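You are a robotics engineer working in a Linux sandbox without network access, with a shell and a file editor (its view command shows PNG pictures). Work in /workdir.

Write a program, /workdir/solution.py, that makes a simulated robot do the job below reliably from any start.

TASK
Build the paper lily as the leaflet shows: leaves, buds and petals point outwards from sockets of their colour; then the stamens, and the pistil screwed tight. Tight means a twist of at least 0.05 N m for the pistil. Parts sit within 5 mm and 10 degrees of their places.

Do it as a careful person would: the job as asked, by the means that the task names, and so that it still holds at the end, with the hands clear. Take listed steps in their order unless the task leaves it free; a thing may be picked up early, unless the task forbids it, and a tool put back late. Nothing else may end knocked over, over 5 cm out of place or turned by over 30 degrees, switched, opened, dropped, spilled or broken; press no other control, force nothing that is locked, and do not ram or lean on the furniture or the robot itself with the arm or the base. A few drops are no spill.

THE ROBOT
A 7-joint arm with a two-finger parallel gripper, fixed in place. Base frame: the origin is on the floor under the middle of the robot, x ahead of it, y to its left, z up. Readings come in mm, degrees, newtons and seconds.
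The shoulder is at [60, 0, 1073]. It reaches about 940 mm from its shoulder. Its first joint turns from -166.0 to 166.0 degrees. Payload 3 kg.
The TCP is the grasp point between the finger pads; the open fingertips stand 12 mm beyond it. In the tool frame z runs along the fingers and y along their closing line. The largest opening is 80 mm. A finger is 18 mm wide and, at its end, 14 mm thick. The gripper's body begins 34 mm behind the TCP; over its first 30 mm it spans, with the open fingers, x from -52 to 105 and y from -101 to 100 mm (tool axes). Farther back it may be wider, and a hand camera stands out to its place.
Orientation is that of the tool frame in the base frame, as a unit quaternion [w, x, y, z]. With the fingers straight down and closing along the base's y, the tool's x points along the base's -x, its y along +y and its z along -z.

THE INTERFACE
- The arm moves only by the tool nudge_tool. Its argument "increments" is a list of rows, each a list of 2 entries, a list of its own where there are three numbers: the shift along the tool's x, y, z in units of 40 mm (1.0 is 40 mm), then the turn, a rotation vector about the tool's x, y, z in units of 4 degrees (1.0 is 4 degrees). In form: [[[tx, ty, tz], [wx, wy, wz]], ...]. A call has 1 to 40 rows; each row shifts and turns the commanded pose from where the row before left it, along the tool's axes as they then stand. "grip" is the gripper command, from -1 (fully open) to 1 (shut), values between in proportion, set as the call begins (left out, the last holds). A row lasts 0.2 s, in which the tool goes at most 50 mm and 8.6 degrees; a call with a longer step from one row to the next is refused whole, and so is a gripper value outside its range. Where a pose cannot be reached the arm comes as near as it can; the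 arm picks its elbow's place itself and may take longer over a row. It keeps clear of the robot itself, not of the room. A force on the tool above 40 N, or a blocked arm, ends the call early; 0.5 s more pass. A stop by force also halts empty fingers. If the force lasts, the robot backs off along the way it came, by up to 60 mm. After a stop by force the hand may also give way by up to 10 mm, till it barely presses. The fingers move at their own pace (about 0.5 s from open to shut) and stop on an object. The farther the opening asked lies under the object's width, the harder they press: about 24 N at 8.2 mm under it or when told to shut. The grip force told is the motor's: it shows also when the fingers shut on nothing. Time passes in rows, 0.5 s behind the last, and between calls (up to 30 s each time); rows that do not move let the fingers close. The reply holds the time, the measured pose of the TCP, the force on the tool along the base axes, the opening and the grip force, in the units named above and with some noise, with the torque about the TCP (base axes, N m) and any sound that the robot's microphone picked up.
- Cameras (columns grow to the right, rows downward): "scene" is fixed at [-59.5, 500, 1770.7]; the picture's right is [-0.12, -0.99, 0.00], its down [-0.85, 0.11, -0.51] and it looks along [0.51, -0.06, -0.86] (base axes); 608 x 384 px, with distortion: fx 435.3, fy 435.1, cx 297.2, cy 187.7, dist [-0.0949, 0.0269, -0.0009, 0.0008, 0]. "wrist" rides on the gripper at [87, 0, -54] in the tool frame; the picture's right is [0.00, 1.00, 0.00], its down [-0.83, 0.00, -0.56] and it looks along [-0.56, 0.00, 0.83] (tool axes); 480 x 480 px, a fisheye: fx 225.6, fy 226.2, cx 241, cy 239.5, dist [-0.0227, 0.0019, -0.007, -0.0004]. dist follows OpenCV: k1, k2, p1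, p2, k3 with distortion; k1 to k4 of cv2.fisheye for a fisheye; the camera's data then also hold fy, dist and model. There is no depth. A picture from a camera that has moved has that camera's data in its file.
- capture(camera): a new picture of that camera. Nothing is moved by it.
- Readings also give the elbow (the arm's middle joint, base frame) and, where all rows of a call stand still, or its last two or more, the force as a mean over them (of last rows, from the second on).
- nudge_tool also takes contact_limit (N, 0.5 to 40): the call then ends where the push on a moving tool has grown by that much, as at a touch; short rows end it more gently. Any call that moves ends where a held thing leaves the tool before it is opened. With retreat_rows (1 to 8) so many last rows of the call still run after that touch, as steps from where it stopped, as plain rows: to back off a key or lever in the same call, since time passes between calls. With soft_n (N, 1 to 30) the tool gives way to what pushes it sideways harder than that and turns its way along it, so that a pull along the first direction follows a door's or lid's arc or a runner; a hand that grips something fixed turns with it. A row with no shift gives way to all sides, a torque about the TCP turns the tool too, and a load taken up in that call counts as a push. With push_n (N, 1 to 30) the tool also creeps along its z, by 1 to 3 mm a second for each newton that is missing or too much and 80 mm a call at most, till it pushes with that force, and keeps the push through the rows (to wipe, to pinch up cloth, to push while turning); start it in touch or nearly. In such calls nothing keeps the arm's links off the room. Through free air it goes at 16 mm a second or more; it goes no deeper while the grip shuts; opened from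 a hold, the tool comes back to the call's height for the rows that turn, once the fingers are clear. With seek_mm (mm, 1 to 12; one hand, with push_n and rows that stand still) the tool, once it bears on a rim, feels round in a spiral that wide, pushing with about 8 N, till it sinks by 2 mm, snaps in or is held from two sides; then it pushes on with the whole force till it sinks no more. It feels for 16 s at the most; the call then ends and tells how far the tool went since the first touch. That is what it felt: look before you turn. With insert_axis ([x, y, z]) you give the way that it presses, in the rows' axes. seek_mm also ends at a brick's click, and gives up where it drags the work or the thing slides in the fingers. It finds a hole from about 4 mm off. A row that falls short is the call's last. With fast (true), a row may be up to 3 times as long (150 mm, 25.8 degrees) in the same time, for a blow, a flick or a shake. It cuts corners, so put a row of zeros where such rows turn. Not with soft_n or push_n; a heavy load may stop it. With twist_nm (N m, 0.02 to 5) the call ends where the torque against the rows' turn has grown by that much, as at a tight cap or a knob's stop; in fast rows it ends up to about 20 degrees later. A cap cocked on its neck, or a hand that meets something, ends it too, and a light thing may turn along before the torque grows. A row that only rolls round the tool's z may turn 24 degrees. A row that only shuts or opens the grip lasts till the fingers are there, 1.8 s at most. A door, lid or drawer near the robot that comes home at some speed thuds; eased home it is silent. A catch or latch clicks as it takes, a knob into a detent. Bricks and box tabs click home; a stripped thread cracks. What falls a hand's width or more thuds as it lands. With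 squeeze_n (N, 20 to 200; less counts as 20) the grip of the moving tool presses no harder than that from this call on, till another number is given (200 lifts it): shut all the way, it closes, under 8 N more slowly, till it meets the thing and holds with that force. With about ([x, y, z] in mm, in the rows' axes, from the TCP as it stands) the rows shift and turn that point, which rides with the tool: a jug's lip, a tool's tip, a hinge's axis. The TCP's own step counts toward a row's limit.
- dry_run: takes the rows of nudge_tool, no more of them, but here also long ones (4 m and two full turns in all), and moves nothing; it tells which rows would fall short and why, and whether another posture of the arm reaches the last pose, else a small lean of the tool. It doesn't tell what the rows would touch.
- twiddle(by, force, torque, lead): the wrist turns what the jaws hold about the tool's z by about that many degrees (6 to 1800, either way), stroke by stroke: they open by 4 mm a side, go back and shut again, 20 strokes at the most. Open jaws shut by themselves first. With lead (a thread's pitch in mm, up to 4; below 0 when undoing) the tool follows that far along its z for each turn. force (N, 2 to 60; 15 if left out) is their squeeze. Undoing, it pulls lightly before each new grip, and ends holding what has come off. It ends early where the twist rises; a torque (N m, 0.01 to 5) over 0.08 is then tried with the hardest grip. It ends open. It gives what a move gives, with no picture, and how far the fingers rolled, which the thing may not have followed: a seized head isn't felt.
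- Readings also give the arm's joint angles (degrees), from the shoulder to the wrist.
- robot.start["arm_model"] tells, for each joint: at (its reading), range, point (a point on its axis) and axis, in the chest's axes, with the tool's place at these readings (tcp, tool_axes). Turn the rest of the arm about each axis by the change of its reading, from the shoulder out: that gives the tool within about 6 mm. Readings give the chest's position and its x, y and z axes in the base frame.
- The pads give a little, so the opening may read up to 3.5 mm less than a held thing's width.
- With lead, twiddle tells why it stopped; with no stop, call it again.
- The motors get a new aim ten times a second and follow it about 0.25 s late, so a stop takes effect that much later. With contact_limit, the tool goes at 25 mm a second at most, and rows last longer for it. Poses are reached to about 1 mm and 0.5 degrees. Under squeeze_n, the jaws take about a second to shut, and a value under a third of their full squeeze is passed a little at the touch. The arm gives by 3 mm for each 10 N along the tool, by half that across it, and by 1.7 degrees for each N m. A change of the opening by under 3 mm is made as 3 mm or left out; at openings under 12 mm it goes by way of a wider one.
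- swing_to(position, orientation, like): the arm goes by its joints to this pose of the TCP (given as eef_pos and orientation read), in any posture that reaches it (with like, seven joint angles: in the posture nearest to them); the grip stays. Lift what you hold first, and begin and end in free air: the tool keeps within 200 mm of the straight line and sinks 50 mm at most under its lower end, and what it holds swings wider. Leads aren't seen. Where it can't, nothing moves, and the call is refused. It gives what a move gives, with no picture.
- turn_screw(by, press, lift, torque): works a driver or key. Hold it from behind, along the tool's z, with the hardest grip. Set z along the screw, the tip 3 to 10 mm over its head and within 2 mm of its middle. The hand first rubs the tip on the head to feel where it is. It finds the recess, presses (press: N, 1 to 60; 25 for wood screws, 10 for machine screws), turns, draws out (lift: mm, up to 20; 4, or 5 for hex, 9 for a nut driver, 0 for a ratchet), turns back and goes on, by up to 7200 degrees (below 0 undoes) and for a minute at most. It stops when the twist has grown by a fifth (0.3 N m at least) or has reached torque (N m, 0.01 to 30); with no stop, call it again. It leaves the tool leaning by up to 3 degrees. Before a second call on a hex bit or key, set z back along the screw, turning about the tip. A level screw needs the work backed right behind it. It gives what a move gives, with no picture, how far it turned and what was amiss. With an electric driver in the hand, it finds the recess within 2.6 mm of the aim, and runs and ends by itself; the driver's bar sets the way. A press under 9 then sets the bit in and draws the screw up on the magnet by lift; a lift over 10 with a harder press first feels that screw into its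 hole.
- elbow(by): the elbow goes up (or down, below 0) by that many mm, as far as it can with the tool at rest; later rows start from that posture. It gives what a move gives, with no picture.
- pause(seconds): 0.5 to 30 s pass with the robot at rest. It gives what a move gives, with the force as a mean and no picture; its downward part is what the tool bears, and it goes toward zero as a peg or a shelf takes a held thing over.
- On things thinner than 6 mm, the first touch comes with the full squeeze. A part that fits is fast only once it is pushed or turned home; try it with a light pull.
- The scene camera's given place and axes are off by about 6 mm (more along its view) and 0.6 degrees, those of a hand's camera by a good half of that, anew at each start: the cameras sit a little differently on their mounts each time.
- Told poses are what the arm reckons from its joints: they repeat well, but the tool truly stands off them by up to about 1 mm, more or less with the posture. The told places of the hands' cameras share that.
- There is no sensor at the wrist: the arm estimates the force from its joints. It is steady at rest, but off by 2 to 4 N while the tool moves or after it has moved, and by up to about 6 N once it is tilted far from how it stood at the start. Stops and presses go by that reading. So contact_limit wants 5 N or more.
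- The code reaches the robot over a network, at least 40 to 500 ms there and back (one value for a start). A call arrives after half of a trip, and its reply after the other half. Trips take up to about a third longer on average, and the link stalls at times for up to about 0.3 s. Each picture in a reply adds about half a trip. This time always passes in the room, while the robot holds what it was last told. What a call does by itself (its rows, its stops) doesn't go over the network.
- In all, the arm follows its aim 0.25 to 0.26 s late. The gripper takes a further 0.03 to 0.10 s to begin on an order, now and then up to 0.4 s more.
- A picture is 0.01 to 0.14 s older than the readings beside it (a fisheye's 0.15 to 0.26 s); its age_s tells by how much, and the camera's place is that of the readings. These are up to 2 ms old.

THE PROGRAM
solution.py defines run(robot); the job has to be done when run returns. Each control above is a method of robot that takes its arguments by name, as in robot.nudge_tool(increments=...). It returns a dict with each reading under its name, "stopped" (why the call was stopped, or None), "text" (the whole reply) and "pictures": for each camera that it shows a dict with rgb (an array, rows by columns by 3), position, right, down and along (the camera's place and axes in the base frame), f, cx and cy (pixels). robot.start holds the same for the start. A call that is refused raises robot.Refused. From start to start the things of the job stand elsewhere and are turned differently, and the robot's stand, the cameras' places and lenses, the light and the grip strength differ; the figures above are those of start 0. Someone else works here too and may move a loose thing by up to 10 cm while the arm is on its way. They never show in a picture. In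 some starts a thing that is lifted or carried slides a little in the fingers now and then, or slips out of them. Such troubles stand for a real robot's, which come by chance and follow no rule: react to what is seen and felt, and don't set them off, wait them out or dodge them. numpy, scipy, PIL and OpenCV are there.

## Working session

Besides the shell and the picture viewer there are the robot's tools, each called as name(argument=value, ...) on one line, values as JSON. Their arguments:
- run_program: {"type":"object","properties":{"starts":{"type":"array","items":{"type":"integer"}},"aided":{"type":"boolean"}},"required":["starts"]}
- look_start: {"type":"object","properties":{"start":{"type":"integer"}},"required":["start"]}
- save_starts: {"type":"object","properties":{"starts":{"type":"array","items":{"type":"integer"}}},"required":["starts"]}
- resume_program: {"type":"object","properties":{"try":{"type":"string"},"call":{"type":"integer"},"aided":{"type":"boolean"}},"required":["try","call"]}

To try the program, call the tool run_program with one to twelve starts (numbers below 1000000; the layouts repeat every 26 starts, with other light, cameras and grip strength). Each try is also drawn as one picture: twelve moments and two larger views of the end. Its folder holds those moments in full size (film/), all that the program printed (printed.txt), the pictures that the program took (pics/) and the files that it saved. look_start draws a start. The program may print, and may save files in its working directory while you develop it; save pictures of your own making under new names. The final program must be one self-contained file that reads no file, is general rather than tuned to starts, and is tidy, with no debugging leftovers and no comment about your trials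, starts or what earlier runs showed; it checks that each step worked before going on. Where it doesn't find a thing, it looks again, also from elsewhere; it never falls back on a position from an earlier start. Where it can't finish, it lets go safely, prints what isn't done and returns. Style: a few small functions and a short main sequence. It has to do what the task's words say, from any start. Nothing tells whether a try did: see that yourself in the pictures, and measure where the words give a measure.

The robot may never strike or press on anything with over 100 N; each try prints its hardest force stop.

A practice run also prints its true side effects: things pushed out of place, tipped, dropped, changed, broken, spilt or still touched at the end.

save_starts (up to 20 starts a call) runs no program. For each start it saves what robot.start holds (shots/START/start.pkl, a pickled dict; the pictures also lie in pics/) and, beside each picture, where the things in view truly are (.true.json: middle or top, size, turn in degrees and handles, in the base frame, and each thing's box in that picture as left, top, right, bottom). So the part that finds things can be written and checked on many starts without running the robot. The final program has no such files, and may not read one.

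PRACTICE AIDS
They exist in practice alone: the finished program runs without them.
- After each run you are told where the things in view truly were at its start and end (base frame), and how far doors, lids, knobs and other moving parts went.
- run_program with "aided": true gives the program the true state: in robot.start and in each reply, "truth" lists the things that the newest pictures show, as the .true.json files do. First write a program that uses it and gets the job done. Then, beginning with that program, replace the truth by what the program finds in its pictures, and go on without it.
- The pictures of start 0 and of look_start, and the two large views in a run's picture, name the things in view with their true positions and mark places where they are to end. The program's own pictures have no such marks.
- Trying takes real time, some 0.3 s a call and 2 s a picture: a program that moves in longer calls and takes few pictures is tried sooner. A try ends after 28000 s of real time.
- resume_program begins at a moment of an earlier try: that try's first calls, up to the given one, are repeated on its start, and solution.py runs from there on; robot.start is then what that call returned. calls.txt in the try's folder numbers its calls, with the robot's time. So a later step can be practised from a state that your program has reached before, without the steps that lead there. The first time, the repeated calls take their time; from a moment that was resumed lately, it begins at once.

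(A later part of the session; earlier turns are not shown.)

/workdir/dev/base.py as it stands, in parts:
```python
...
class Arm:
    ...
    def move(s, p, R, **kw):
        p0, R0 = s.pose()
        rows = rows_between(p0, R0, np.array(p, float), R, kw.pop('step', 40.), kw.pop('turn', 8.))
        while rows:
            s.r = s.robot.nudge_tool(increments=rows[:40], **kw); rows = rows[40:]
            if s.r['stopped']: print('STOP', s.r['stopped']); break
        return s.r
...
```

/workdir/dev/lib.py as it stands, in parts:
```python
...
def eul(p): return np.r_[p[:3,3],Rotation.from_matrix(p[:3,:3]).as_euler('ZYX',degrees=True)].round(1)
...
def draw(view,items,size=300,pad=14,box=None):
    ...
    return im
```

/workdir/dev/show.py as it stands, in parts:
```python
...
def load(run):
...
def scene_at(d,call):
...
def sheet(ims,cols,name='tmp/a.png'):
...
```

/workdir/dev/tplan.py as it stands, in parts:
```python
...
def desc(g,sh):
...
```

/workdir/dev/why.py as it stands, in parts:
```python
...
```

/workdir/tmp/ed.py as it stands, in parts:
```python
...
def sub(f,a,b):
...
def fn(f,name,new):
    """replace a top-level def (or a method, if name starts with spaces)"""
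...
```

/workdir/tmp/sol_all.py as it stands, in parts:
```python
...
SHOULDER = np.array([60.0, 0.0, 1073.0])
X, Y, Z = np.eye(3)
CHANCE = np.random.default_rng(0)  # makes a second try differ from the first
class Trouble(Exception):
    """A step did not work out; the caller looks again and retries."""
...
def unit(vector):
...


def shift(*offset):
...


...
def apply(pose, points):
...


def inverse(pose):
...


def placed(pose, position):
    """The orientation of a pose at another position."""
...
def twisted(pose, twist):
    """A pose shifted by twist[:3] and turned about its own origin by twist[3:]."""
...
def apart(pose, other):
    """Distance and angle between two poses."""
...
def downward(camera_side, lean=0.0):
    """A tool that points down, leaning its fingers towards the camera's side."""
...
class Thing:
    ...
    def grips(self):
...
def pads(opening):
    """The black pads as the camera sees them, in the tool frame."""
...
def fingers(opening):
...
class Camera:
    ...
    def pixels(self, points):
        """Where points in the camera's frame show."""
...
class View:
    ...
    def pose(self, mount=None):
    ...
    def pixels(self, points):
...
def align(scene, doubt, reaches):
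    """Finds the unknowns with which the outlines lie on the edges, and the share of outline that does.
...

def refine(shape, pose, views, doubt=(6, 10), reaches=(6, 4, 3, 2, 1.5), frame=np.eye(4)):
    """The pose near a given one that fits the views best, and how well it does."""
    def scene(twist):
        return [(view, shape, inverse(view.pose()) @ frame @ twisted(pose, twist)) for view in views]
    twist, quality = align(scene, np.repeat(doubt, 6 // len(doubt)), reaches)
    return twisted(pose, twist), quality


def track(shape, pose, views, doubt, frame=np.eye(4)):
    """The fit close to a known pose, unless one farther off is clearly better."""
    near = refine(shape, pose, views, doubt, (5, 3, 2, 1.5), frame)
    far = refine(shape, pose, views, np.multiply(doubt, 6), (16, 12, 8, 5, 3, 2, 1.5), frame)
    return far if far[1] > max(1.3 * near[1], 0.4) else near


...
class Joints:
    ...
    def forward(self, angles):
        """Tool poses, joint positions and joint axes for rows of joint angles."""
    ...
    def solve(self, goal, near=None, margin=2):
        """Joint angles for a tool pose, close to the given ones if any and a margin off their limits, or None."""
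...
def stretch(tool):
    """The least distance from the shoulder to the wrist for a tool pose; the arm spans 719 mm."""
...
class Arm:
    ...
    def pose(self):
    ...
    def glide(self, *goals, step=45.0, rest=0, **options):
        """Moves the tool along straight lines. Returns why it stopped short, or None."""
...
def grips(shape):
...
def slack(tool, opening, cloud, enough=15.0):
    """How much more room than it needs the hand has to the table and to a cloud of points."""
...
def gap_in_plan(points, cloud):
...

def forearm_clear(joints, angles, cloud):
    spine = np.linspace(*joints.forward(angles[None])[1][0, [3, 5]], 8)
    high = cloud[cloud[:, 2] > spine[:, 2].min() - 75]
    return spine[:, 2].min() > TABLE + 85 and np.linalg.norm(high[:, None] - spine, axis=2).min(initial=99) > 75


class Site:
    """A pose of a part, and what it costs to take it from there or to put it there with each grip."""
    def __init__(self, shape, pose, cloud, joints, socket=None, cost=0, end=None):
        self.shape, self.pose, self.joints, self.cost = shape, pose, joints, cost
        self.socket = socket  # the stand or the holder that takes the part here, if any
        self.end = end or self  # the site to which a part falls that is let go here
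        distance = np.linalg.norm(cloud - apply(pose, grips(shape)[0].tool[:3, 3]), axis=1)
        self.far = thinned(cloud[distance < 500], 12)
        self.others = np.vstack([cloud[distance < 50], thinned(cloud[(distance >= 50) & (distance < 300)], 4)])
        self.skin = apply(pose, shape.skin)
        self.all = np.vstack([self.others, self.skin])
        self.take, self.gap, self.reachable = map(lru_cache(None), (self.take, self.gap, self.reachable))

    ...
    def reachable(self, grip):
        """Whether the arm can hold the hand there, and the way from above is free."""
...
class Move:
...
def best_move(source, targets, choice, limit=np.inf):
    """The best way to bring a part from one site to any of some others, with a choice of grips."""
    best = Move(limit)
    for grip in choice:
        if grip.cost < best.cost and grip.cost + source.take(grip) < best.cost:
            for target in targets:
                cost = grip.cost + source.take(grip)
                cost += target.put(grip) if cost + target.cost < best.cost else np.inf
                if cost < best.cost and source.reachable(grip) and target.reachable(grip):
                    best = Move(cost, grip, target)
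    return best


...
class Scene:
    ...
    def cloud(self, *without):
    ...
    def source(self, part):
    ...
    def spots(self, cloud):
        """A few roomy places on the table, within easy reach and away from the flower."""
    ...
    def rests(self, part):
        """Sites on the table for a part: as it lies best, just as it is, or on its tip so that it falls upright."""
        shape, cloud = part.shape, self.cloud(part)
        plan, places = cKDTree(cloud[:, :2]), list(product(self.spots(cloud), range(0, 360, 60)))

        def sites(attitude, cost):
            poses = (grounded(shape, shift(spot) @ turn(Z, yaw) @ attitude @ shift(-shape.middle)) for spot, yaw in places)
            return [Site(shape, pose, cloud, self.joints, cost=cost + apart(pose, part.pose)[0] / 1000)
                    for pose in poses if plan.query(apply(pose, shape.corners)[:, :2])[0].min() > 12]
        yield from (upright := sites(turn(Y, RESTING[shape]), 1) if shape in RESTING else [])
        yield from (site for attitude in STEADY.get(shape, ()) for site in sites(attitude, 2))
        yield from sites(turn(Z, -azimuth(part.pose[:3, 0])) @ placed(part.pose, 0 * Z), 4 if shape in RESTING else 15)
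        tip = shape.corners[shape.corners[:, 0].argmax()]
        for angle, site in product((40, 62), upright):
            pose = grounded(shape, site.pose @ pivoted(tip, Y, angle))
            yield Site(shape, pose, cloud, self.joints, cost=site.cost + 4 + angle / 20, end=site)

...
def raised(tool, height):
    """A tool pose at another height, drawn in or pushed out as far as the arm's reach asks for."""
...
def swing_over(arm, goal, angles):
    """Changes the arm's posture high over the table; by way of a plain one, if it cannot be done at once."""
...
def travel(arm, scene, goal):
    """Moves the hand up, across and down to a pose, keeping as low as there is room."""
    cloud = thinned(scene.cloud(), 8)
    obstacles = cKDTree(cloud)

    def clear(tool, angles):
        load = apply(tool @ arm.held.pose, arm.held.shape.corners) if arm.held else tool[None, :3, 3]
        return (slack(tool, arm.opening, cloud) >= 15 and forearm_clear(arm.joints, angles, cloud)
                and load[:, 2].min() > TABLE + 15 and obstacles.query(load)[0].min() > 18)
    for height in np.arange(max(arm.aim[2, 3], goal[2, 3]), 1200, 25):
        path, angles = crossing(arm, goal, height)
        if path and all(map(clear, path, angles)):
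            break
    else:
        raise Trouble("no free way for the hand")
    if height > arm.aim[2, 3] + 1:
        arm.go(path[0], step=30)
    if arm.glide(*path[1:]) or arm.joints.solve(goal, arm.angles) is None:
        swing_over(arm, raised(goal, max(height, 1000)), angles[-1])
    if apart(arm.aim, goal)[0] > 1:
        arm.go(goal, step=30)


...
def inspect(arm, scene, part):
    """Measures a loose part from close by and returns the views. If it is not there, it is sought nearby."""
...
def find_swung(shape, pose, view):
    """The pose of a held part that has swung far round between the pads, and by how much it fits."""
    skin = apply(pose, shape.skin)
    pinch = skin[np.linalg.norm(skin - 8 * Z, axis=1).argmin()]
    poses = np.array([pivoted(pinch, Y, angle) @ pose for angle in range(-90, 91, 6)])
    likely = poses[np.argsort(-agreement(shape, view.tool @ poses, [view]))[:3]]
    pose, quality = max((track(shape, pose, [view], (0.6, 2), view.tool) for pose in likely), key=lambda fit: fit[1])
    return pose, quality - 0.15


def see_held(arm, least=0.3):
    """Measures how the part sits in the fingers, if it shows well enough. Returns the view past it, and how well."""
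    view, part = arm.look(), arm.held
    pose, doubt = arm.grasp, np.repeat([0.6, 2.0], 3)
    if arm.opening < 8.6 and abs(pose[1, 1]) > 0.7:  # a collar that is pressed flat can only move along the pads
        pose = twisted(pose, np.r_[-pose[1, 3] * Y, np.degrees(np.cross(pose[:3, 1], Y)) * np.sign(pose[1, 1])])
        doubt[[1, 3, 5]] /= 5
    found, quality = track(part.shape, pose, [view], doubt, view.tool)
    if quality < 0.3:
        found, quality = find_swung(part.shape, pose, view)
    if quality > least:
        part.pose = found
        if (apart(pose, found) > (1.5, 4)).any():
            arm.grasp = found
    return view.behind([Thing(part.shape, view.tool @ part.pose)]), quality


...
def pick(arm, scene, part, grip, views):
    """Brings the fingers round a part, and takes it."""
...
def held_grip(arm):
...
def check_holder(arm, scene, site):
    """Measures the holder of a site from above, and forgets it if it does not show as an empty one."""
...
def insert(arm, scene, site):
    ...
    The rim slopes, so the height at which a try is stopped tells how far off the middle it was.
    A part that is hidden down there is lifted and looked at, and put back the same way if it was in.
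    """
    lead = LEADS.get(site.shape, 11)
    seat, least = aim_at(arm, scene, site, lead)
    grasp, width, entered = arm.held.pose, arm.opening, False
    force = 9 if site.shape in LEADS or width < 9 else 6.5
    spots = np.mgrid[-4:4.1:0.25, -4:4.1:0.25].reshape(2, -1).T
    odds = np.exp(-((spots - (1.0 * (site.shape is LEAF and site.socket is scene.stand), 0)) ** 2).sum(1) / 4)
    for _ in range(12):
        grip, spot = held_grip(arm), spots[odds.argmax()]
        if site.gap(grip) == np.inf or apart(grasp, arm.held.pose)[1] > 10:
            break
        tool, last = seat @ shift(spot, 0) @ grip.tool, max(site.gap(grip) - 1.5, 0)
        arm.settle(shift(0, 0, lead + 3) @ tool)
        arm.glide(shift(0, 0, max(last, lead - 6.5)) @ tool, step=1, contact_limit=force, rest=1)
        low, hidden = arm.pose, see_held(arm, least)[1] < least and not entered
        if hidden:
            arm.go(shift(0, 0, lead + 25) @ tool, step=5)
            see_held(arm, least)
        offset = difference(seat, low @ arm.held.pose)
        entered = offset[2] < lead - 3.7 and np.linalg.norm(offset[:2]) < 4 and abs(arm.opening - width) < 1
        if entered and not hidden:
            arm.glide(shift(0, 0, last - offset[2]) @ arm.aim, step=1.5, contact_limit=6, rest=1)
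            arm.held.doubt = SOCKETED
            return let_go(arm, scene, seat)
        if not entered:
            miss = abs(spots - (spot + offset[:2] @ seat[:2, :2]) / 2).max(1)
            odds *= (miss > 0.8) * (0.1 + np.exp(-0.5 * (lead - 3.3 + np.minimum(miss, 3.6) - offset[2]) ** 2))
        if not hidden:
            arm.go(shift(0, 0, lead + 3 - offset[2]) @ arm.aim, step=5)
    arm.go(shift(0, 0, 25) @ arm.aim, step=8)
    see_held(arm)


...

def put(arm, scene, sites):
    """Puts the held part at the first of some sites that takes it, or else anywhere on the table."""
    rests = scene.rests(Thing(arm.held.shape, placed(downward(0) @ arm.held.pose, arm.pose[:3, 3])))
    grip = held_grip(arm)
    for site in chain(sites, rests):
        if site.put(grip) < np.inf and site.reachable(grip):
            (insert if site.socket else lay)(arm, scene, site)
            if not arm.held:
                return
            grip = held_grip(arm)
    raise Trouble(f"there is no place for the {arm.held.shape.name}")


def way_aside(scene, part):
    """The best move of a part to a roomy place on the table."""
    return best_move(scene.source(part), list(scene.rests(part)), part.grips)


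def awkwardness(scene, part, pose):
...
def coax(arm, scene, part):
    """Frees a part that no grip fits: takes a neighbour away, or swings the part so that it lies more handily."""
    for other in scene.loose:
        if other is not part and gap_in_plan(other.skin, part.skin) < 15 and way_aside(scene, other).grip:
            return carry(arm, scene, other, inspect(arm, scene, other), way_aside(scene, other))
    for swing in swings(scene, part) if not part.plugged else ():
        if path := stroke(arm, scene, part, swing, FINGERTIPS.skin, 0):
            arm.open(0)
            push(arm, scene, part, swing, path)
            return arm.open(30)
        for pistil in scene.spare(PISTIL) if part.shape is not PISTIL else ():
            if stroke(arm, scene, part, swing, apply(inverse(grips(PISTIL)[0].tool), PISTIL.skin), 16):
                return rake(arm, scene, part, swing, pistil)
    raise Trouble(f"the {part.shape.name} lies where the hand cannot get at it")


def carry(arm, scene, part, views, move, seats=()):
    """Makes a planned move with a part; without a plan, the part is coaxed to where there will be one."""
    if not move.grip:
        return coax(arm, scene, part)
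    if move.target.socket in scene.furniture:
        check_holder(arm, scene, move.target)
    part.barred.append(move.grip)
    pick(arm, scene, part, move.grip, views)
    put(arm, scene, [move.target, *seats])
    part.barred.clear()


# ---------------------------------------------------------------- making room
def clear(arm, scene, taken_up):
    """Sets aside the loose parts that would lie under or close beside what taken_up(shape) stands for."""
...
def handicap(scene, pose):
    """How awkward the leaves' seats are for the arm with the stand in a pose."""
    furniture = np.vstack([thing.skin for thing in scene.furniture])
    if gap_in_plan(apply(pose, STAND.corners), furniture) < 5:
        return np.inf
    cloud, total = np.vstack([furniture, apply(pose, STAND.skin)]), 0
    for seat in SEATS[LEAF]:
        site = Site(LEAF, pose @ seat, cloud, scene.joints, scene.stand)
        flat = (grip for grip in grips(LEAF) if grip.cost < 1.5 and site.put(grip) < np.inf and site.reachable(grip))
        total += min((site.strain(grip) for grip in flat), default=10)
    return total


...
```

```bash
cd /workdir && cat > tmp/e.py <<'EOF'
from ed import *
fn('p2','refine','''
def refine(shape, pose, views, doubt=(6, 10), reaches=(6, 4, 3, 2, 1.5), held=False):
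    """The pose near a given one that fits the views best, and how well it does.

    A held part's pose is in the tool frame, and it turns about the pads.
    """
    pivot = shift(7 * Z if held else pose[:3, 3])

    def moved(twist):
        return twisted(pivot, twist) @ inverse(pivot) @ pose

    def scene(twist):
        return [(view, shape, inverse(view.camera.mount if held else view.pose()) @ moved(twist)) for view in views]
    twist, quality = align(scene, np.repeat(doubt, 6 // len(doubt)), reaches)
    return moved(twist), quality
''')
fn('p2','track','''
def track(shape, pose, views, doubt, held=False):
    """The fit close to a known pose, unless one farther off is clearly better."""
    near = refine(shape, pose, views, doubt, (5, 3, 2, 1.5), held)
    far = refine(shape, pose, views, np.multiply(doubt, 6), (16, 12, 8, 5, 3, 2, 1.5), held)
    return far if far[1] > max(1.3 * near[1], 0.4) else near
''')
sub('p6','(0.6, 2), view.tool) for','(0.6, 2), held=True) for')
sub('p6','[view], doubt, view.tool)','[view], doubt, held=True)')
sub('dev/tail','''def refine(shape, pose, views, doubt=(6, 10), reaches=(6, 4, 3, 2, 1.5), frame=np.eye(4)):
    p, q = _refine(shape, pose, views, doubt, reaches, frame); who''','''def refine(shape, pose, views, doubt=(6, 10), reaches=(6, 4, 3, 2, 1.5), held=False):
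    frame = views[0].tool if held else np.eye(4)
    p, q = _refine(shape, pose, views, doubt, reaches, held); who''')
sub('dev/tail','''def track(shape, pose, views, doubt, frame=np.eye(4)):
    p, q = _track(shape, pose, views, doubt, frame)''','''def track(shape, pose, views, doubt, held=False):
    frame = views[0].tool if held else np.eye(4)
    p, q = _track(shape, pose, views, doubt, held)''')
EOF
cd tmp && python3 e.py; cd ..; cat > tmp/t14.py <<'EOF'
from show import *
d,view=load('038_start29')
name,p0,p,vs,q,who=d['fits'][221]; t=d['views'][170]['tool']; g=inverse(t)@p0
first=None
for i in range(170,180):
    v=view(i); old=[f for f in d['fits'] if f[3]==[i] and f[5]=='see_held'][0]
    a,qa=refine(BUD,g,[v],(.6,2),(5,3,2,1.5),True); b,qb=refine(BUD,g,[v],(3.6,12),(16,12,8,5,3,2,1.5),True)
    peg=lambda p:apply(p,-10*Z).round(1)
    print(i,'old',peg(inverse(v.tool)@old[2]),'%.2f'%old[4],'near',peg(a),'%.2f'%qa,'far',peg(b),'%.2f'%qb,'world',apply(v.tool@a,-10*Z).round(1),apply(v.tool@b,-10*Z).round(1))
    if first is None or (apart(g,a)>(1.5,4)).any(): g=first=a
EOF
./py tmp/t14.py
```

```text
170 old [58.6 18.7 21.7] 0.72 near [58.7 19.2 21.6] 0.85 far [58.5 19.2 22.5] 0.88 world [797.4 -95.  796.2] [797.5 -94.9 795.3]
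171 old [58.7 19.1 21.9] 0.81 near [58.7 19.1 22.1] 0.84 far [58.3 19.1 23.1] 0.84 world [592.1 282.3 915.1] [591.  282.6 915.3]
172 old [58.8 19.  21.9] 0.83 near [58.8 19.  21.9] 0.84 far [58.4 19.1 23. ] 0.85 world [592.5 282.9 867.5] [591.3 283.1 867.6]
173 old [59.6 16.  22. ] 0.76 near [59.3 15.8 22.7] 0.80 far [58.9 15.8 23.8] 0.83 world [592.7 284.3 857. ] [591.6 284.6 857.3]
174 old [60.3 12.7 22.3] 0.71 near [59.3 12.3 24.4] 0.86 far [58.9 12.3 25.4] 0.87 world [589.7 284.  857.7] [588.7 284.2 857.8]
175 old [60.2 11.7 22.7] 0.77 near [59.1 11.6 25.4] 0.86 far [58.7 11.6 26.5] 0.86 world [587.7 281.3 856.6] [586.6 281.5 856.8]
176 old [60.4 10.1 22.6] 0.74 near [59.2  9.9 25.4] 0.86 far [58.9  9.8 26.1] 0.86 world [591.4 284.4 857. ] [590.7 284.6 857.1]
177 old [60.3  9.5 22.9] 0.76 near [58.9  9.3 26.5] 0.85 far [58.2  9.1 28. ] 0.85 world [588.7 286.3 856.7] [587.2 286.6 857.2]
178 old [60.4  9.4 23. ] 0.75 near [58.8  9.1 26.7] 0.88 far [58.5  9.1 27.4] 0.88 world [590.2 286.8 857.3] [589.5 287.  857.5]
179 old [60.4  9.6 22.9] 0.68 near [59.   9.4 26. ] 0.73 far [58.9  9.4 26.4] 0.75 world [587.4 284.8 850.5] [587.  284.9 850.6]
```

```bash
cd /workdir && cat > tmp/t15.py <<'EOF'
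from show import *
d,view=load('038_start29'); st=d['fits'][225][2]; ims=[]
for i,f in ((172,224),(173,226),(174,227),(179,232)):
    v=view(i); c=v.pixels(apply(st@SEATS[RED][0],np.zeros((1,3))))[0]; c=v.pixels(np.array([[592,282,855.]]))[0]
    ims.append(draw(v,[(BUD,d['fits'][f][2]),(STAND,st)],330,box=[c-35,c+35]))
sheet(ims,4)
EOF
./py tmp/t15.py
```

```text
(no output)
```

View /workdir/tmp/a.png

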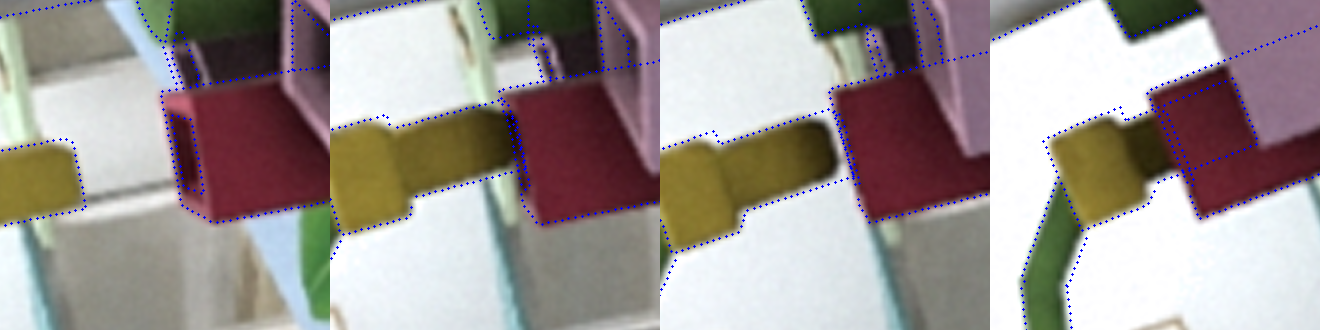

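```bash
cd /workdir && cat > tmp/e.py <<'EOF'
from ed import *
sub('p0','X, Y, Z = np.eye(3)','MAST = np.array([-160.0, 165.0])  # the pole on the robot\'s plate\nX, Y, Z = np.eye(3)')
fn('p4','forearm_clear','''
def forearm_clear(joints, angles, cloud):
    spine = np.linspace(*joints.forward(angles[None])[1][0, [3, 5]], 8)
    high = cloud[cloud[:, 2] > spine[:, 2].min() - 75]
    return (spine[:, 2].min() > TABLE + 85 and np.linalg.norm(spine[:, :2] - MAST, axis=1).min() > 160
            and np.linalg.norm(high[:, None] - spine, axis=2).min(initial=99) > 75)
''')
sub('p4','self.take, self.gap, self.reachable = map(lru_cache(None), (self.take, self.gap, self.reachable))','self.take, self.gap, self.effort = map(lru_cache(None), (self.take, self.gap, self.effort))')
fn('p4','    reachable','''
    def effort(self, grip):
        """How awkward it is for the arm to come from above and hold the hand there."""
        tool = self.pose @ grip.tool
        if any(slack(shift(0, 0, height) @ tool @ shift(0, 0, -back), grip.width, self.others, 0) < -1
               for height, back in product(range(25, 200, 25), (0, HOVER))):
            return np.inf
        angles = self.joints.solve(tool, margin=8)
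        if angles is None or abs(angles[2]) > 50 or not forearm_clear(self.joints, angles, self.far):
            return np.inf
        leeway = np.minimum(angles - self.joints.low, self.joints.high - angles)[4:].min()
        return abs(angles[2]) / 25 + max(0, 25 - leeway) / 15 + max(0, abs(angles[4]) - 60) / 60
''')
sub('p4','''                if cost < best.cost and source.reachable(grip) and target.reachable(grip):
                    best = Move(cost, grip, target)
''','''                cost += source.effort(grip) if cost < best.cost else np.inf
                cost += target.effort(grip) if cost < best.cost else np.inf
                if cost < best.cost:
                    best = Move(cost, grip, target)
''')
sub('p7','if grip.cost < 1.5 and site.put(grip) < np.inf and site.reachable(grip))','if grip.cost < 1.5 and site.put(grip) < np.inf and site.effort(grip) < 9)')
fn('p6','put','''
def put(arm, scene, sites):
    """Puts the held part at the first of some sites that takes it, or else at the best place on the table."""
    def cost(site):
        return site.put(grip) + site.effort(grip) if site.put(grip) < np.inf else np.inf

    def rests():
        part = Thing(arm.held.shape, placed(downward(0) @ arm.held.pose, arm.pose[:3, 3]))
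        yield from sorted(scene.rests(part), key=cost)
    grip = held_grip(arm)
    for site in chain(sites, rests()):
        if cost(site) < np.inf:
            (insert if site.socket else lay)(arm, scene, site)
            if not arm.held:
                return
            grip = held_grip(arm)
    raise Trouble(f"there is no place for the {arm.held.shape.name}")
''')
sub('p5','list(product(self.spots(cloud), range(0, 360, 60)))','list(product(self.spots(cloud), CHANCE.uniform(0, 60) + np.r_[:360:60]))')
sub('p6','''        if other is not part and gap_in_plan(other.skin, part.skin) < 15 and way_aside(scene, other).grip:
            return carry(arm, scene, other, inspect(arm, scene, other), way_aside(scene, other))
''','''        if other is not part and gap_in_plan(other.skin, part.skin) < 15 and way_aside(scene, other).grip:
            views = inspect(arm, scene, other)
            if (move := way_aside(scene, other)).grip:
                return carry(arm, scene, other, views, move)
''')
sub('p6','''    if arm.glide(*path[1:]) or arm.joints.solve(goal, arm.angles) is None:
        swing_over(arm, raised(goal, max(height, 1000)), angles[-1])
''','''    if arm.glide(*path[1:]) or abs(arm.angles - angles[-1]).max() > 60 or arm.joints.solve(goal, arm.angles) is None:
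        swing_over(arm, raised(goal, max(height, 1080)), angles[-1])
        arm.go(path[-1], step=30)
''')
sub('p6','''    odds = np.exp(-((spots - (1.0 * (site.shape is LEAF and site.socket is scene.stand), 0)) ** 2).sum(1) / 4)
''','''    sight = unit(apply(inverse(grasp), LENS))[:2]  # the camera tells least about what is off along its view
    astray = spots - (1.0 * (site.shape is LEAF and site.socket is scene.stand), 0)
    odds = np.exp(-(astray ** 2).sum(1) / 3 + (astray @ sight) ** 2 / 5)
''')
EOF
cd tmp && python3 e.py; cd ..; grep -n "reachable" src/* dev/*.py | head; W=150 ./sm 038_start28 380 1130 | cut -c1-110 | grep -v "held-plan\|cl[0-9] \|let_go\|m[0-9] cpu" | head -70
```

```text
dev/why.py:8:ok=[g for g in grips(p.shape) if src.take(g)<np.inf]; re=[g for g in ok if src.reachable(g)]
dev/why.py:11:for g in re[:4]: print(desc(g,p.shape),sorted((round(float(s.put(g)),1),s.cost,bool(s.reachable(g))) for s in R)[:3],[(round(float(s.put(g)),1),bool(s.reachable(g))) for s in S.seats(p)])
c385 @bud 643 330 780 69 47 -0.5 r700 low 0.2
c385 carry 11 r0l-6i stand(611 285 855 -169 -0.1 -0.1) gap 0
c399 insert stand(611 285 855 -169 -0.1 -0.1) gap 0
c431 @bud 611 285 855 -169 3.7 0 r582 low 101
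c431 carry 5.8 r0l36i stand(644 334 776 70 0 0.1) gap 1.1
c445 insert stand(644 334 776 70 0 0.1) gap 0.4
c467 lay table2(-50 605 753 0 27 0)
c486 @bud -54 605 754 0.4 29 0.7 r610 low -1.4
c486 carry 3.5 r0l36i stand(581 279 776 -169 -0.1 -0.1) gap 3.0
c500 lay table2(-50 605 753 0 27 0)
c516 @bud -51 606 754 -0.1 29 0.6 r610 low -1.5
c516 carry 3.5 r0l36i stand(581 279 776 -169 -0.1 -0.1) gap 3.0
c529 TROUBLE the bud slipped out of the fingers
c552 @bud 747 -172 745 124 -0.5 80 r692 low -0.3
c552 carry 14 r-80l15i stand(634 305 855 70 0 0.1) gap 0
c566 insert stand(634 305 855 70 0 0.1) gap 0
c625 @bud 634 306 856 70 2.3 0.9 r681 low 102
c625 carry 5.8 r0l36i stand(644 333 776 70 0 0.1) gap 1.1
c639 insert stand(644 333 776 70 0 0.1) gap 1.1
c671 @bud 644 334 777 70 1.4 1.0 r703 low 23
c678 @bud -67 607 752 -1.0 27 0.3 r612 low -1.8
c678 carry 6.3 r0l36i stand(581 279 776 -169 -0.1 -0.1) gap 1.4
c692 insert stand(581 279 776 -169 -0.1 -0.1) gap 0.4
c720 lay table2(-50 605 753 0 27 0)
c738 @bud -55 605 755 0.7 29 1.1 r610 low -1.9
c738 carry 3.5 r0l36i stand(581 279 776 -169 -0.1 -0.1) gap 3.0
c751 insert stand(581 279 776 -169 -0.1 -0.1) gap 2.5
c770 lay table2(-50 605 753 0 27 0)
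c772 TROUBLE the bud slipped out of the fingers
c809 TROUBLE the bud is not where it was
c833 @bud 361 493 755 79 0.7 -106 r609 low -0.6
c833 carry 17 r100l-15i stand(621 268 849 -109 0 -0.1) gap 0
c846 insert stand(621 268 849 -109 0 -0.1) gap 0
c875 lay table2(-46 589 745 0 0 -80)
c886 SHORT 2.5 6.6 -12 -0.3 -0.2 -0.4 z 37 F -0.3 -1.8 0.6 st 451 [123 41 -30 125 -31 -6 115] clock: 1354|eef_
c886 TROUBLE the arm fell short
c910 @bud -49 588 744 0 -0.5 -83 r609 low -1.3
c910 carry none
c910 stroke -> op0 x0 about x52 20 r-0l0o at -0.6 5.0 24 st545 exp -37 571 744 20 -0.5 -83
c926 @bud -35 568 744 22 1.3 -80 r602 low -1.5
c926 carry 15 r80l15i stand(610 285 855 -169 -0.1 -0.1) gap 0
c939 insert stand(610 285 855 -169 -0.1 -0.1) gap 0
c964 @bud 610 285 855 -169 3.0 0.2 r582 low 101
c964 carry 5.9 r0l36i stand(581 279 776 -169 -0.1 -0.1) gap 1.4
c979 insert stand(581 279 776 -169 -0.1 -0.1) gap 0.7
c1000 lay table2(-50 605 753 0 27 0)
c1019 @bud -56 590 745 27 2.2 75 r598 low -1.3
c1019 carry 15 r-70l0i stand(634 305 855 71 0 0.1) gap 0
c1027 TROUBLE the fingers meet something on the way to the bud
c1051 @bud -56 590 744 28 -1.4 82 r598 low -0.4
c1051 carry 15 r-80l15i stand(634 305 855 71 0 0.1) gap 0
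c1065 insert stand(634 305 855 71 0 0.1) gap 0
c1089 @bud 634 306 856 70 3.4 -0.3 r680 low 102
c1089 carry 5.8 r0l36i stand(581 279 776 -169 -0.1 -0.1) gap 1.1
c1104 insert stand(581 279 776 -169 -0.1 -0.1) gap 0.2
c1124 lay table2(-50 605 753 0 27 0)
c1126 TROUBLE the bud slipped out of the fingers
```

```bash
cd /workdir && sed -i 's/src.reachable(g)/src.effort(g)<99/; s/bool(s.reachable(g))/round(float(s.effort(g)),1)/g' dev/why.py; ./py dev/ins.py bud $(cd runs; ls -d 038_*) | cut -c1-140 | grep -v "^.*r-\?[6-9][0-9] \|r-\?10[0-9] " ; W=120 ./lg 038_start28 431 467 "see_held|cl[0-9]|sq|aim" 
```

```text
28 c308 bud r-1 l27.9i q 60 12 63 43 68 55 (0.4 0.1 5.4) (5.3 -0.6 32.5) (0.2 -0.1 8.5) (0.2 -0.3 35.7) 14 ok
28 c353 bud r-1 l27.9i q 65 60 68 55 (0.1 -0.3 4.8) (0.5 0.4 35.7) (-0.6 -1.1 5.6) 3 ok
28 c399 bud r0 l-23.8i q 64 51 70 64 (-0.2 0.6 4.0) (-0.2 0.3 34.6) (-0.2 0.7 5.3) 3 ok
28 c445 bud r-0 l16.0i q 68 7 64 51 (0.8 0.7 5.6) (5.4 -0.1 32.2) (6.2 0.7 57.3) (27.7 746.8 14.5) 4 ok
28 c639 bud r-1 l18.4i q 84 2 63 51 (1.3 -0.2 5.0) (-0.1 -0.5 36.2) (0.7 -0.2 4.8) 3 ok
28 c692 bud r0 l14.7i q 56 1 67 52 (0.9 0.2 8.4) (4.9 -0.4 32.3) (0.0 -0.0 7.6) (4.1 -0.8 32.9) 6 ok
28 c751 bud r0 l11.7i q 54 1 67 50 (0.3 -0.1 4.4) (7.3 0.2 31.7) (8.5 0.0 57.1) 3 TR
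28 c979 bud r-0 l10.5i q 60 1 66 51 (0.7 0.1 4.1) (5.4 0.1 31.7) (5.4 0.2 56.2) (556.8 -442.4 13.4) 4 ok
28 c1104 bud r0 l12.1i q 61 1 66 52 (0.1 -0.4 4.1) (7.0 -0.2 34.0) (7.1 -0.4 59.1) 3 TR
28 c1203 bud r-0 l18.5i q 62 4 65 48 (0.7 -0.1 5.3) (0.2 0.1 36.5) (0.6 -0.1 4.4) 3 ok
29 c721 bud r-54 l6.5i q 87 84 61 52 (-0.1 -0.2 9.1) (-0.4 -0.4 10.0) (0.5 -0.1 5.4) 3 ok
29 c991 bud r-0 l-49.1i q 91 24 60 58 (-0.5 -0.2 5.4) (0.4 -0.4 38.8) (0.3 0.5 11.8) (2.3 1.0 41.1) 12 TR
30 c405 bud r-47 l2.7i q 91 85 58 53 (-0.4 -0.3 9.1) (-0.2 0.2 9.1) (0.9 -0.6 7.1) 3 ok
30 c518 bud r-0 l11.6i q 89 1 66 48 (0.5 0.3 9.1) (-1.0 -0.1 34.9) (0.2 0.5 9.2) (-0.7 -0.1 35.4) 7 ok
31 c448 bud r-47 l-3.2i q 92 90 61 48 (0.7 -0.2 8.9) (-0.9 -0.3 10.5) (0.8 -0.6 9.4) (0.7 -0.3 37.1) 8 ok
31 c566 bud r-0 l17.4i q 92 2 70 56 (0.6 -0.1 4.5) (0.5 -0.4 35.9) (0.5 0.1 4.6) 3 ok
32 c458 bud r-0 l11.7i q 89 1 68 55 (0.4 -0.2 8.1) (-0.2 -0.3 36.4) (0.4 0.5 4.7) (0.5 0.7 35.9) 5 ok
32 c561 bud r-0 l19.8i q 88 3 68 54 (0.4 -0.1 4.9) (-0.5 0.3 35.4) (-0.1 0.0 3.7) 3 ok
35 c347 bud r0 l11.0i q 89 0 66 52 (0.5 0.1 5.4) (0.6 0.6 35.8) (0.2 -0.2 5.4) 3 ok
35 c478 bud r57 l-0.9i q 84 88 54 52 (0.3 0.9 8.4) (0.4 1.2 8.6) (1.2 1.8 9.5) (-1.2 -2.4 10.8) 7 ok
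c440 sq20 op 7.6 g21 F -0.3 -1.3 1.0 
c445 f181 see_held bud v 93 q 0.59 (0.59 0.76) d -0.7 0.0 -0.5 0.1 -1.4 -0.1
c450 f182 see_held bud v 94 q 0.68 (0.68 0.76) d -0.4 0.0 0.1 0.1 -0.5 -0.0
c450 f183 aim_at flower v 94 q 0.64 (0.64 0.64) d -0.0 -0.5 0.0 0.0 0.0 0.1
c455 f184 see_held bud v 95 q 0.07 (0.07 0.06) d -0.0 -0.0 -0.1 -0.1 -0.4 0.1
c455 f188 aim_at stand v 94 95 q 0.51 d 0.1 0.1 0.5 0.0 -0.0 -0.0
c461 f189 see_held bud v 96 q 0.02 (0.02 0.05) d 0.0 0.0 0.0 0.0 0.0 -0.0
c464 f193 see_held bud v 97 q 0.69 (0.52 0.69) d -7.0 -0.3 1.4 -0.2 2.6 -0.4
c467 f194 see_held bud v 98 q 0.62 (0.62 0.73) d -0.1 -0.1 -0.2 -0.1 -0.3 0.1
```

```bash
cd /workdir && S=330 P=50 C=4 ./py dev/show.py 038_start28 f182 f184 f193 f194
```

```text
(no output)
```

View /workdir/tmp/a.png

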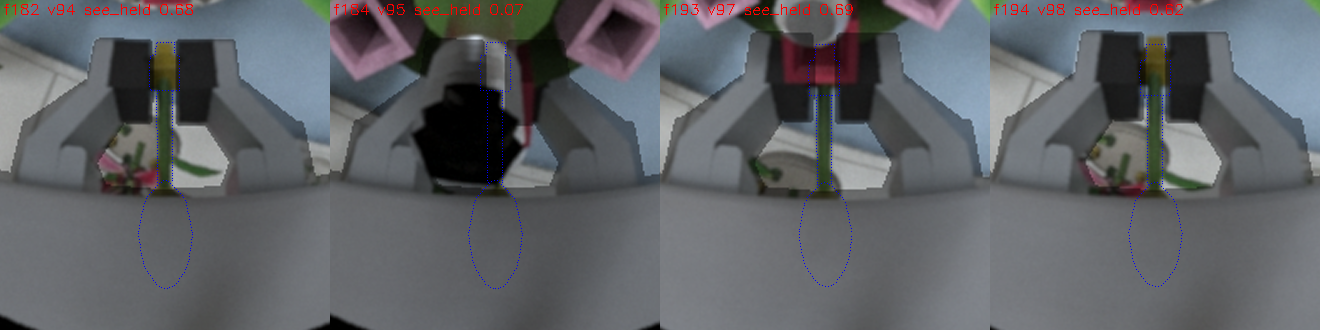

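```bash
cd /workdir && cat > tmp/e.py <<'EOF'
from ed import *
sub('p6','arm.go(shift(0, 0, lead + 25) @ tool, step=5)','arm.go(shift(0, 0, lead + 3) @ tool, step=5)\n            arm.go(shift(0, 0, lead + 60) @ tool, step=15)')
sub('p6','''        if not hidden:
            arm.go(shift(0, 0, lead + 3 - offset[2]) @ arm.aim, step=5)
    arm.go(shift(0, 0, 25) @ arm.aim, step=8)
''','''    arm.go(shift(0, 0, 45) @ arm.aim, step=8)
''')
sub('p6','''        if hidden:
            arm.go(shift(0, 0, lead + 3) @ tool, step=5)
            arm.go(shift(0, 0, lead + 60) @ tool, step=15)
''','''        if hidden:
            arm.go(shift(0, 0, lead + 3) @ tool, shift(0, 0, lead + 60) @ tool, step=6)
''')
sub('p6','''(lead - 3.3 + np.minimum(miss, 3.6) - offset[2]) ** 2))
''','''(lead - 3.3 + np.minimum(miss, 3.6) - offset[2]) ** 2))
        arm.go(shift(0, 0, lead + 3 - offset[2]) @ low, step=8)
''')
sub('p6','low, hidden = arm.pose, see_held','bottom, low, hidden = arm.aim, arm.pose, see_held')
sub('p6','lead + 3 - offset[2]) @ low, step=8','lead + 3 - offset[2]) @ bottom, step=8')
sub('p6','    arm.go(shift(0, 0, 45) @ arm.aim, step=8)\n','    arm.go(shift(0, 0, 55) @ arm.aim, step=8)\n')
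EOF
cd tmp && python3 e.py; cd ..;  W=150 ./sm 038_start35 955 1120 "pick" | cut -c1-110 | head -30;  W=150 ./sm 038_start31 690 760 "board_st" | cut -c1-110
```

```text
c955 red m8 cpu139
c962 @red 592 471 855 155 3.2 0 r695 low 101
c962 red m9 cpu140
c969 @red 774 -50 752 -35 19 -43 r761 low 0
c969 carry 17 r30l-12o holde(786 152 761 -45 -0.1 0) gap 5.1
c978 f279 pick red v 198 q 0.83 d -0.1 0.4 -1.1 0.8 0.1 0.2
c978 f280 pick red v 195 196 198 q 0.81 d -0.1 0 -0.9 -0.1 -0.1 0.3
c982 cl8 op 17 g0 F -0.3 -1.3 -0.2 stopped in row 5
c982 TROUBLE the fingers meet something on the way to the red
c996 red m9 cpu145
c1003 @red 774 -50 752 -35 18 -44 r761 low 0
c1003 carry 17 r30l-12i holde(788 151 761 -44 -0.1 0) gap 5.1
c1012 f285 pick red v 206 q 0.89 d 0.5 0.3 -0.6 0.3 -0.1 0.3
c1012 f286 pick red v 203 204 206 q 0.83 d 0.4 0.1 -0.8 -0.2 0.1 -0.2
c1016 TROUBLE the fingers meet something on the way to the red
c1031 red m9 cpu151
c1038 @red 774 -50 752 -35 18 -43 r761 low 0
c1038 carry 17 r26l-6i holde(748 -13 761 -45 -0.1 0) gap 4.4
c1047 f291 pick red v 214 q 0.89 d 0.8 0.2 -0.9 0.6 0.5 0.3
c1047 f292 pick red v 211 212 214 q 0.81 d 0.6 0.2 -1.0 -0.2 0.4 -0.3
c1050 cl8 op 17 g0 F 0.4 -1.5 0.9 stopped in row 5
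c1050 TROUBLE the fingers meet something on the way to the red
c1065 red m9 cpu155
c1072 @red 929 -62 752 91 19 -44 r853 low -0.5
c1072 carry none
c1072 stroke -> op0 x0 about x84 -20 none
c1072 stroke -> op16 x0 about x84 -20 r-1l-35o at 13 -29 33 st684 exp 898 -67 752 71 19 -44
c1079 @pistil 536 194 738 4.3 -0.1 0 r514 low -1.2
c1084 f296 pick pistil v 223 q 0.91 d -0.2 -0.3 0.3 0.3 -0.4 1.1
c1084 f297 pick pistil v 221 222 223 q 0.87 d 0 -0.1 0.8 0 0 1.6
c690 pink m6 cpu97
c700 @pink 137 455 764 -134 3.8 -0.5 r427 low 10
c700 carry 3.5 r0l18i stand(539 310 849 96 0 0) gap 5.6
c713 f213 board_stayed board v 140 q 0.84 d 0.6 0.1 -0.1 0 0 0.1
c713 f214 board_stayed board v 141 q 0.20 d -0.1 -0.6 0 0 0 -1.1
c714 let_go off -1.5 -0.6 2.1 -0.3 -4.5 0.4
c716 TROUBLE the pink sticks in its holder
c730 pink m6 cpu99
c740 @pink 136 456 764 -134 5.3 0.5 r428 low 10
c740 carry 3.5 r0l24i stand(539 310 849 96 0 0) gap 5.1
c755 f221 board_stayed board v 148 q 0.89 d 1.1 -0.2 -0.1 0 0 -0.1
c755 f222 board_stayed board v 149 q 0.90 d 0.7 -0.3 -0.1 0 0 0
c755 held-plan 0.6 -0.1 -0.4 0.4 -1.7 -0.1
c755 insert stand(539 310 849 96 0 0) gap 5.6
```

```bash
cd /workdir && cat > tmp/t16.py <<'EOF'
from show import *
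from tplan import desc
d,view=load('038_start35')
for f,call,name in ((280,969,'r30l-12o'),(286,1003,'r30l-12i'),(292,1038,'r26l-6i')):
    S=scene_at(d,call); p=d['fits'][f][2]; g=[g for g in grips(RED) if desc(g,RED)==name][0]; t=p@g.tool
    part=min(S.loose,key=lambda q:apart(q.pose,p)[0]); cl=S.cloud(part)
    print(name,eul(p),'low %.1f'%(apply(p,RED.skin)[:,2].min()-TABLE),'finger low %.1f'%(apply(t,np.vstack(fingers(g.opening)))[:,2].min()-TABLE),'palm low %.1f'%(apply(t,np.vstack(PALM))[:,2].min()-TABLE),'own %.1f'%slack(shift(0,0,50)@t,g.opening,apply(p,RED.skin)+50*Z),'others %.1f'%slack(shift(0,0,50)@t,g.opening,cl+50*Z),g.opening,stretch(t))
EOF
./py tmp/t16.py; S=400 P=150 C=4 ./py dev/show.py 038_start35 f279 f285 f291; ./lg 038_start35 1012 1016
```

```text
r30l-12o [774.2 -50.  751.4 -35.4  18.9 -43.9] low -0.9 finger low 3.4 palm low 32.3 own 0.8 others -0.8 16.547818472546172 678.648565485158
r30l-12i [774.7 -49.9 751.6 -35.8  18.9 -44.2] low -0.8 finger low 3.4 palm low 31.9 own 0.8 others -0.6 16.547818472546172 679.8137158110492
r26l-6i [774.7 -49.9 751.4 -35.9  18.6 -44.2] low -1.0 finger low 1.2 palm low 23.5 own 1.1 others -1.4 18.447529908265118 708.090195206031
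c1012 f285 pick red petal v 206 q 0.89 d 0.5 0.3 -0.6 0.3 -0.1 0.3
c1012 f286 pick red petal v 203 204 206 q 0.83 d 0.4 0.1 -0.8 -0.2 0.1 -0.2
c1016 TROUBLE the fingers meet something on the way to the red petal
c1016 free_hand 
```

View /workdir/tmp/a.png

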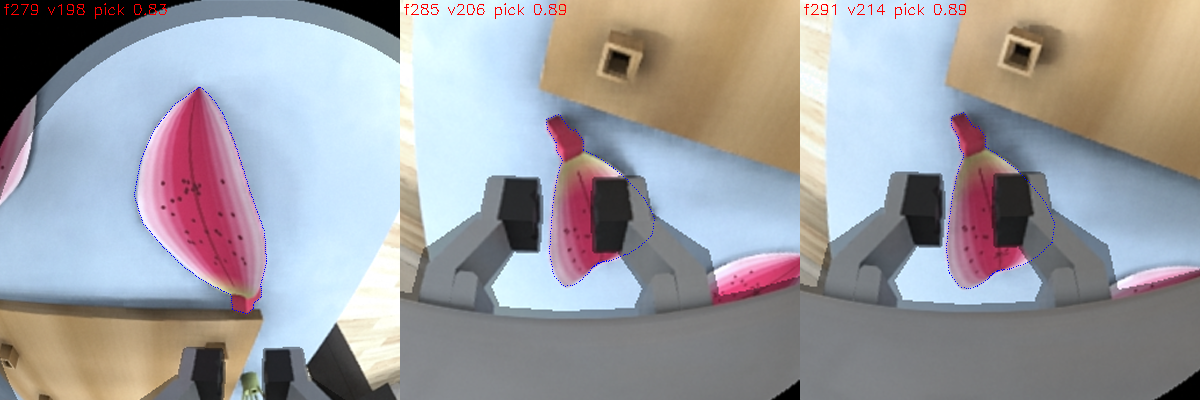

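```bash
cd /workdir && cat > tmp/e.py <<'EOF'
from ed import *
fn('p6','carry','''
def carry(arm, scene, part, views, move, seats=()):
    """Makes a planned move with a part. Without a plan, or after three failures, the part is coaxed instead."""
    part.barred.append(move.grip)
    if not move.grip or len(part.barred) % 4 == 0:
        return coax(arm, scene, part)
    if move.target.socket in scene.furniture:
        check_holder(arm, scene, move.target)
    pick(arm, scene, part, move.grip, views)
    put(arm, scene, [move.target, *seats])
    part.barred.clear()
''')
EOF
cd tmp && python3 e.py; cd ..; ./mk; time ./py dev/tplan.py 3 9 | cut -c1-300
```

```text
1918 solution.py
3 31 |lea [r0l24i>0] [r0l18i>3] [r-30l-18i>S6 r0l18i>1] |bud [D r675] [r-70l30i>S0 r0l36i>1] |pin [r0l12i>6] [r0l12i>6] [D r698] |red [r26l-24o>S7 r-0l0o>0] [r26l-30i>T1_0 r-0l0o>1] [D r457]
9 19 |lea [r0l24i>0] [r0l18i>3] [r0l12i>6] |bud [r-110l15i>S0 r0l36i>1] [r-80l0i>S0 r60l15i>0] |pin [D r919] [r0l18i>6] [r0l6i>5] |red [r-0l0o>1] [D r871] [r40l0i>S5 r-0l0o>0]
real	0m50.103s
user	0m48.793s
sys	0m0.161s
```

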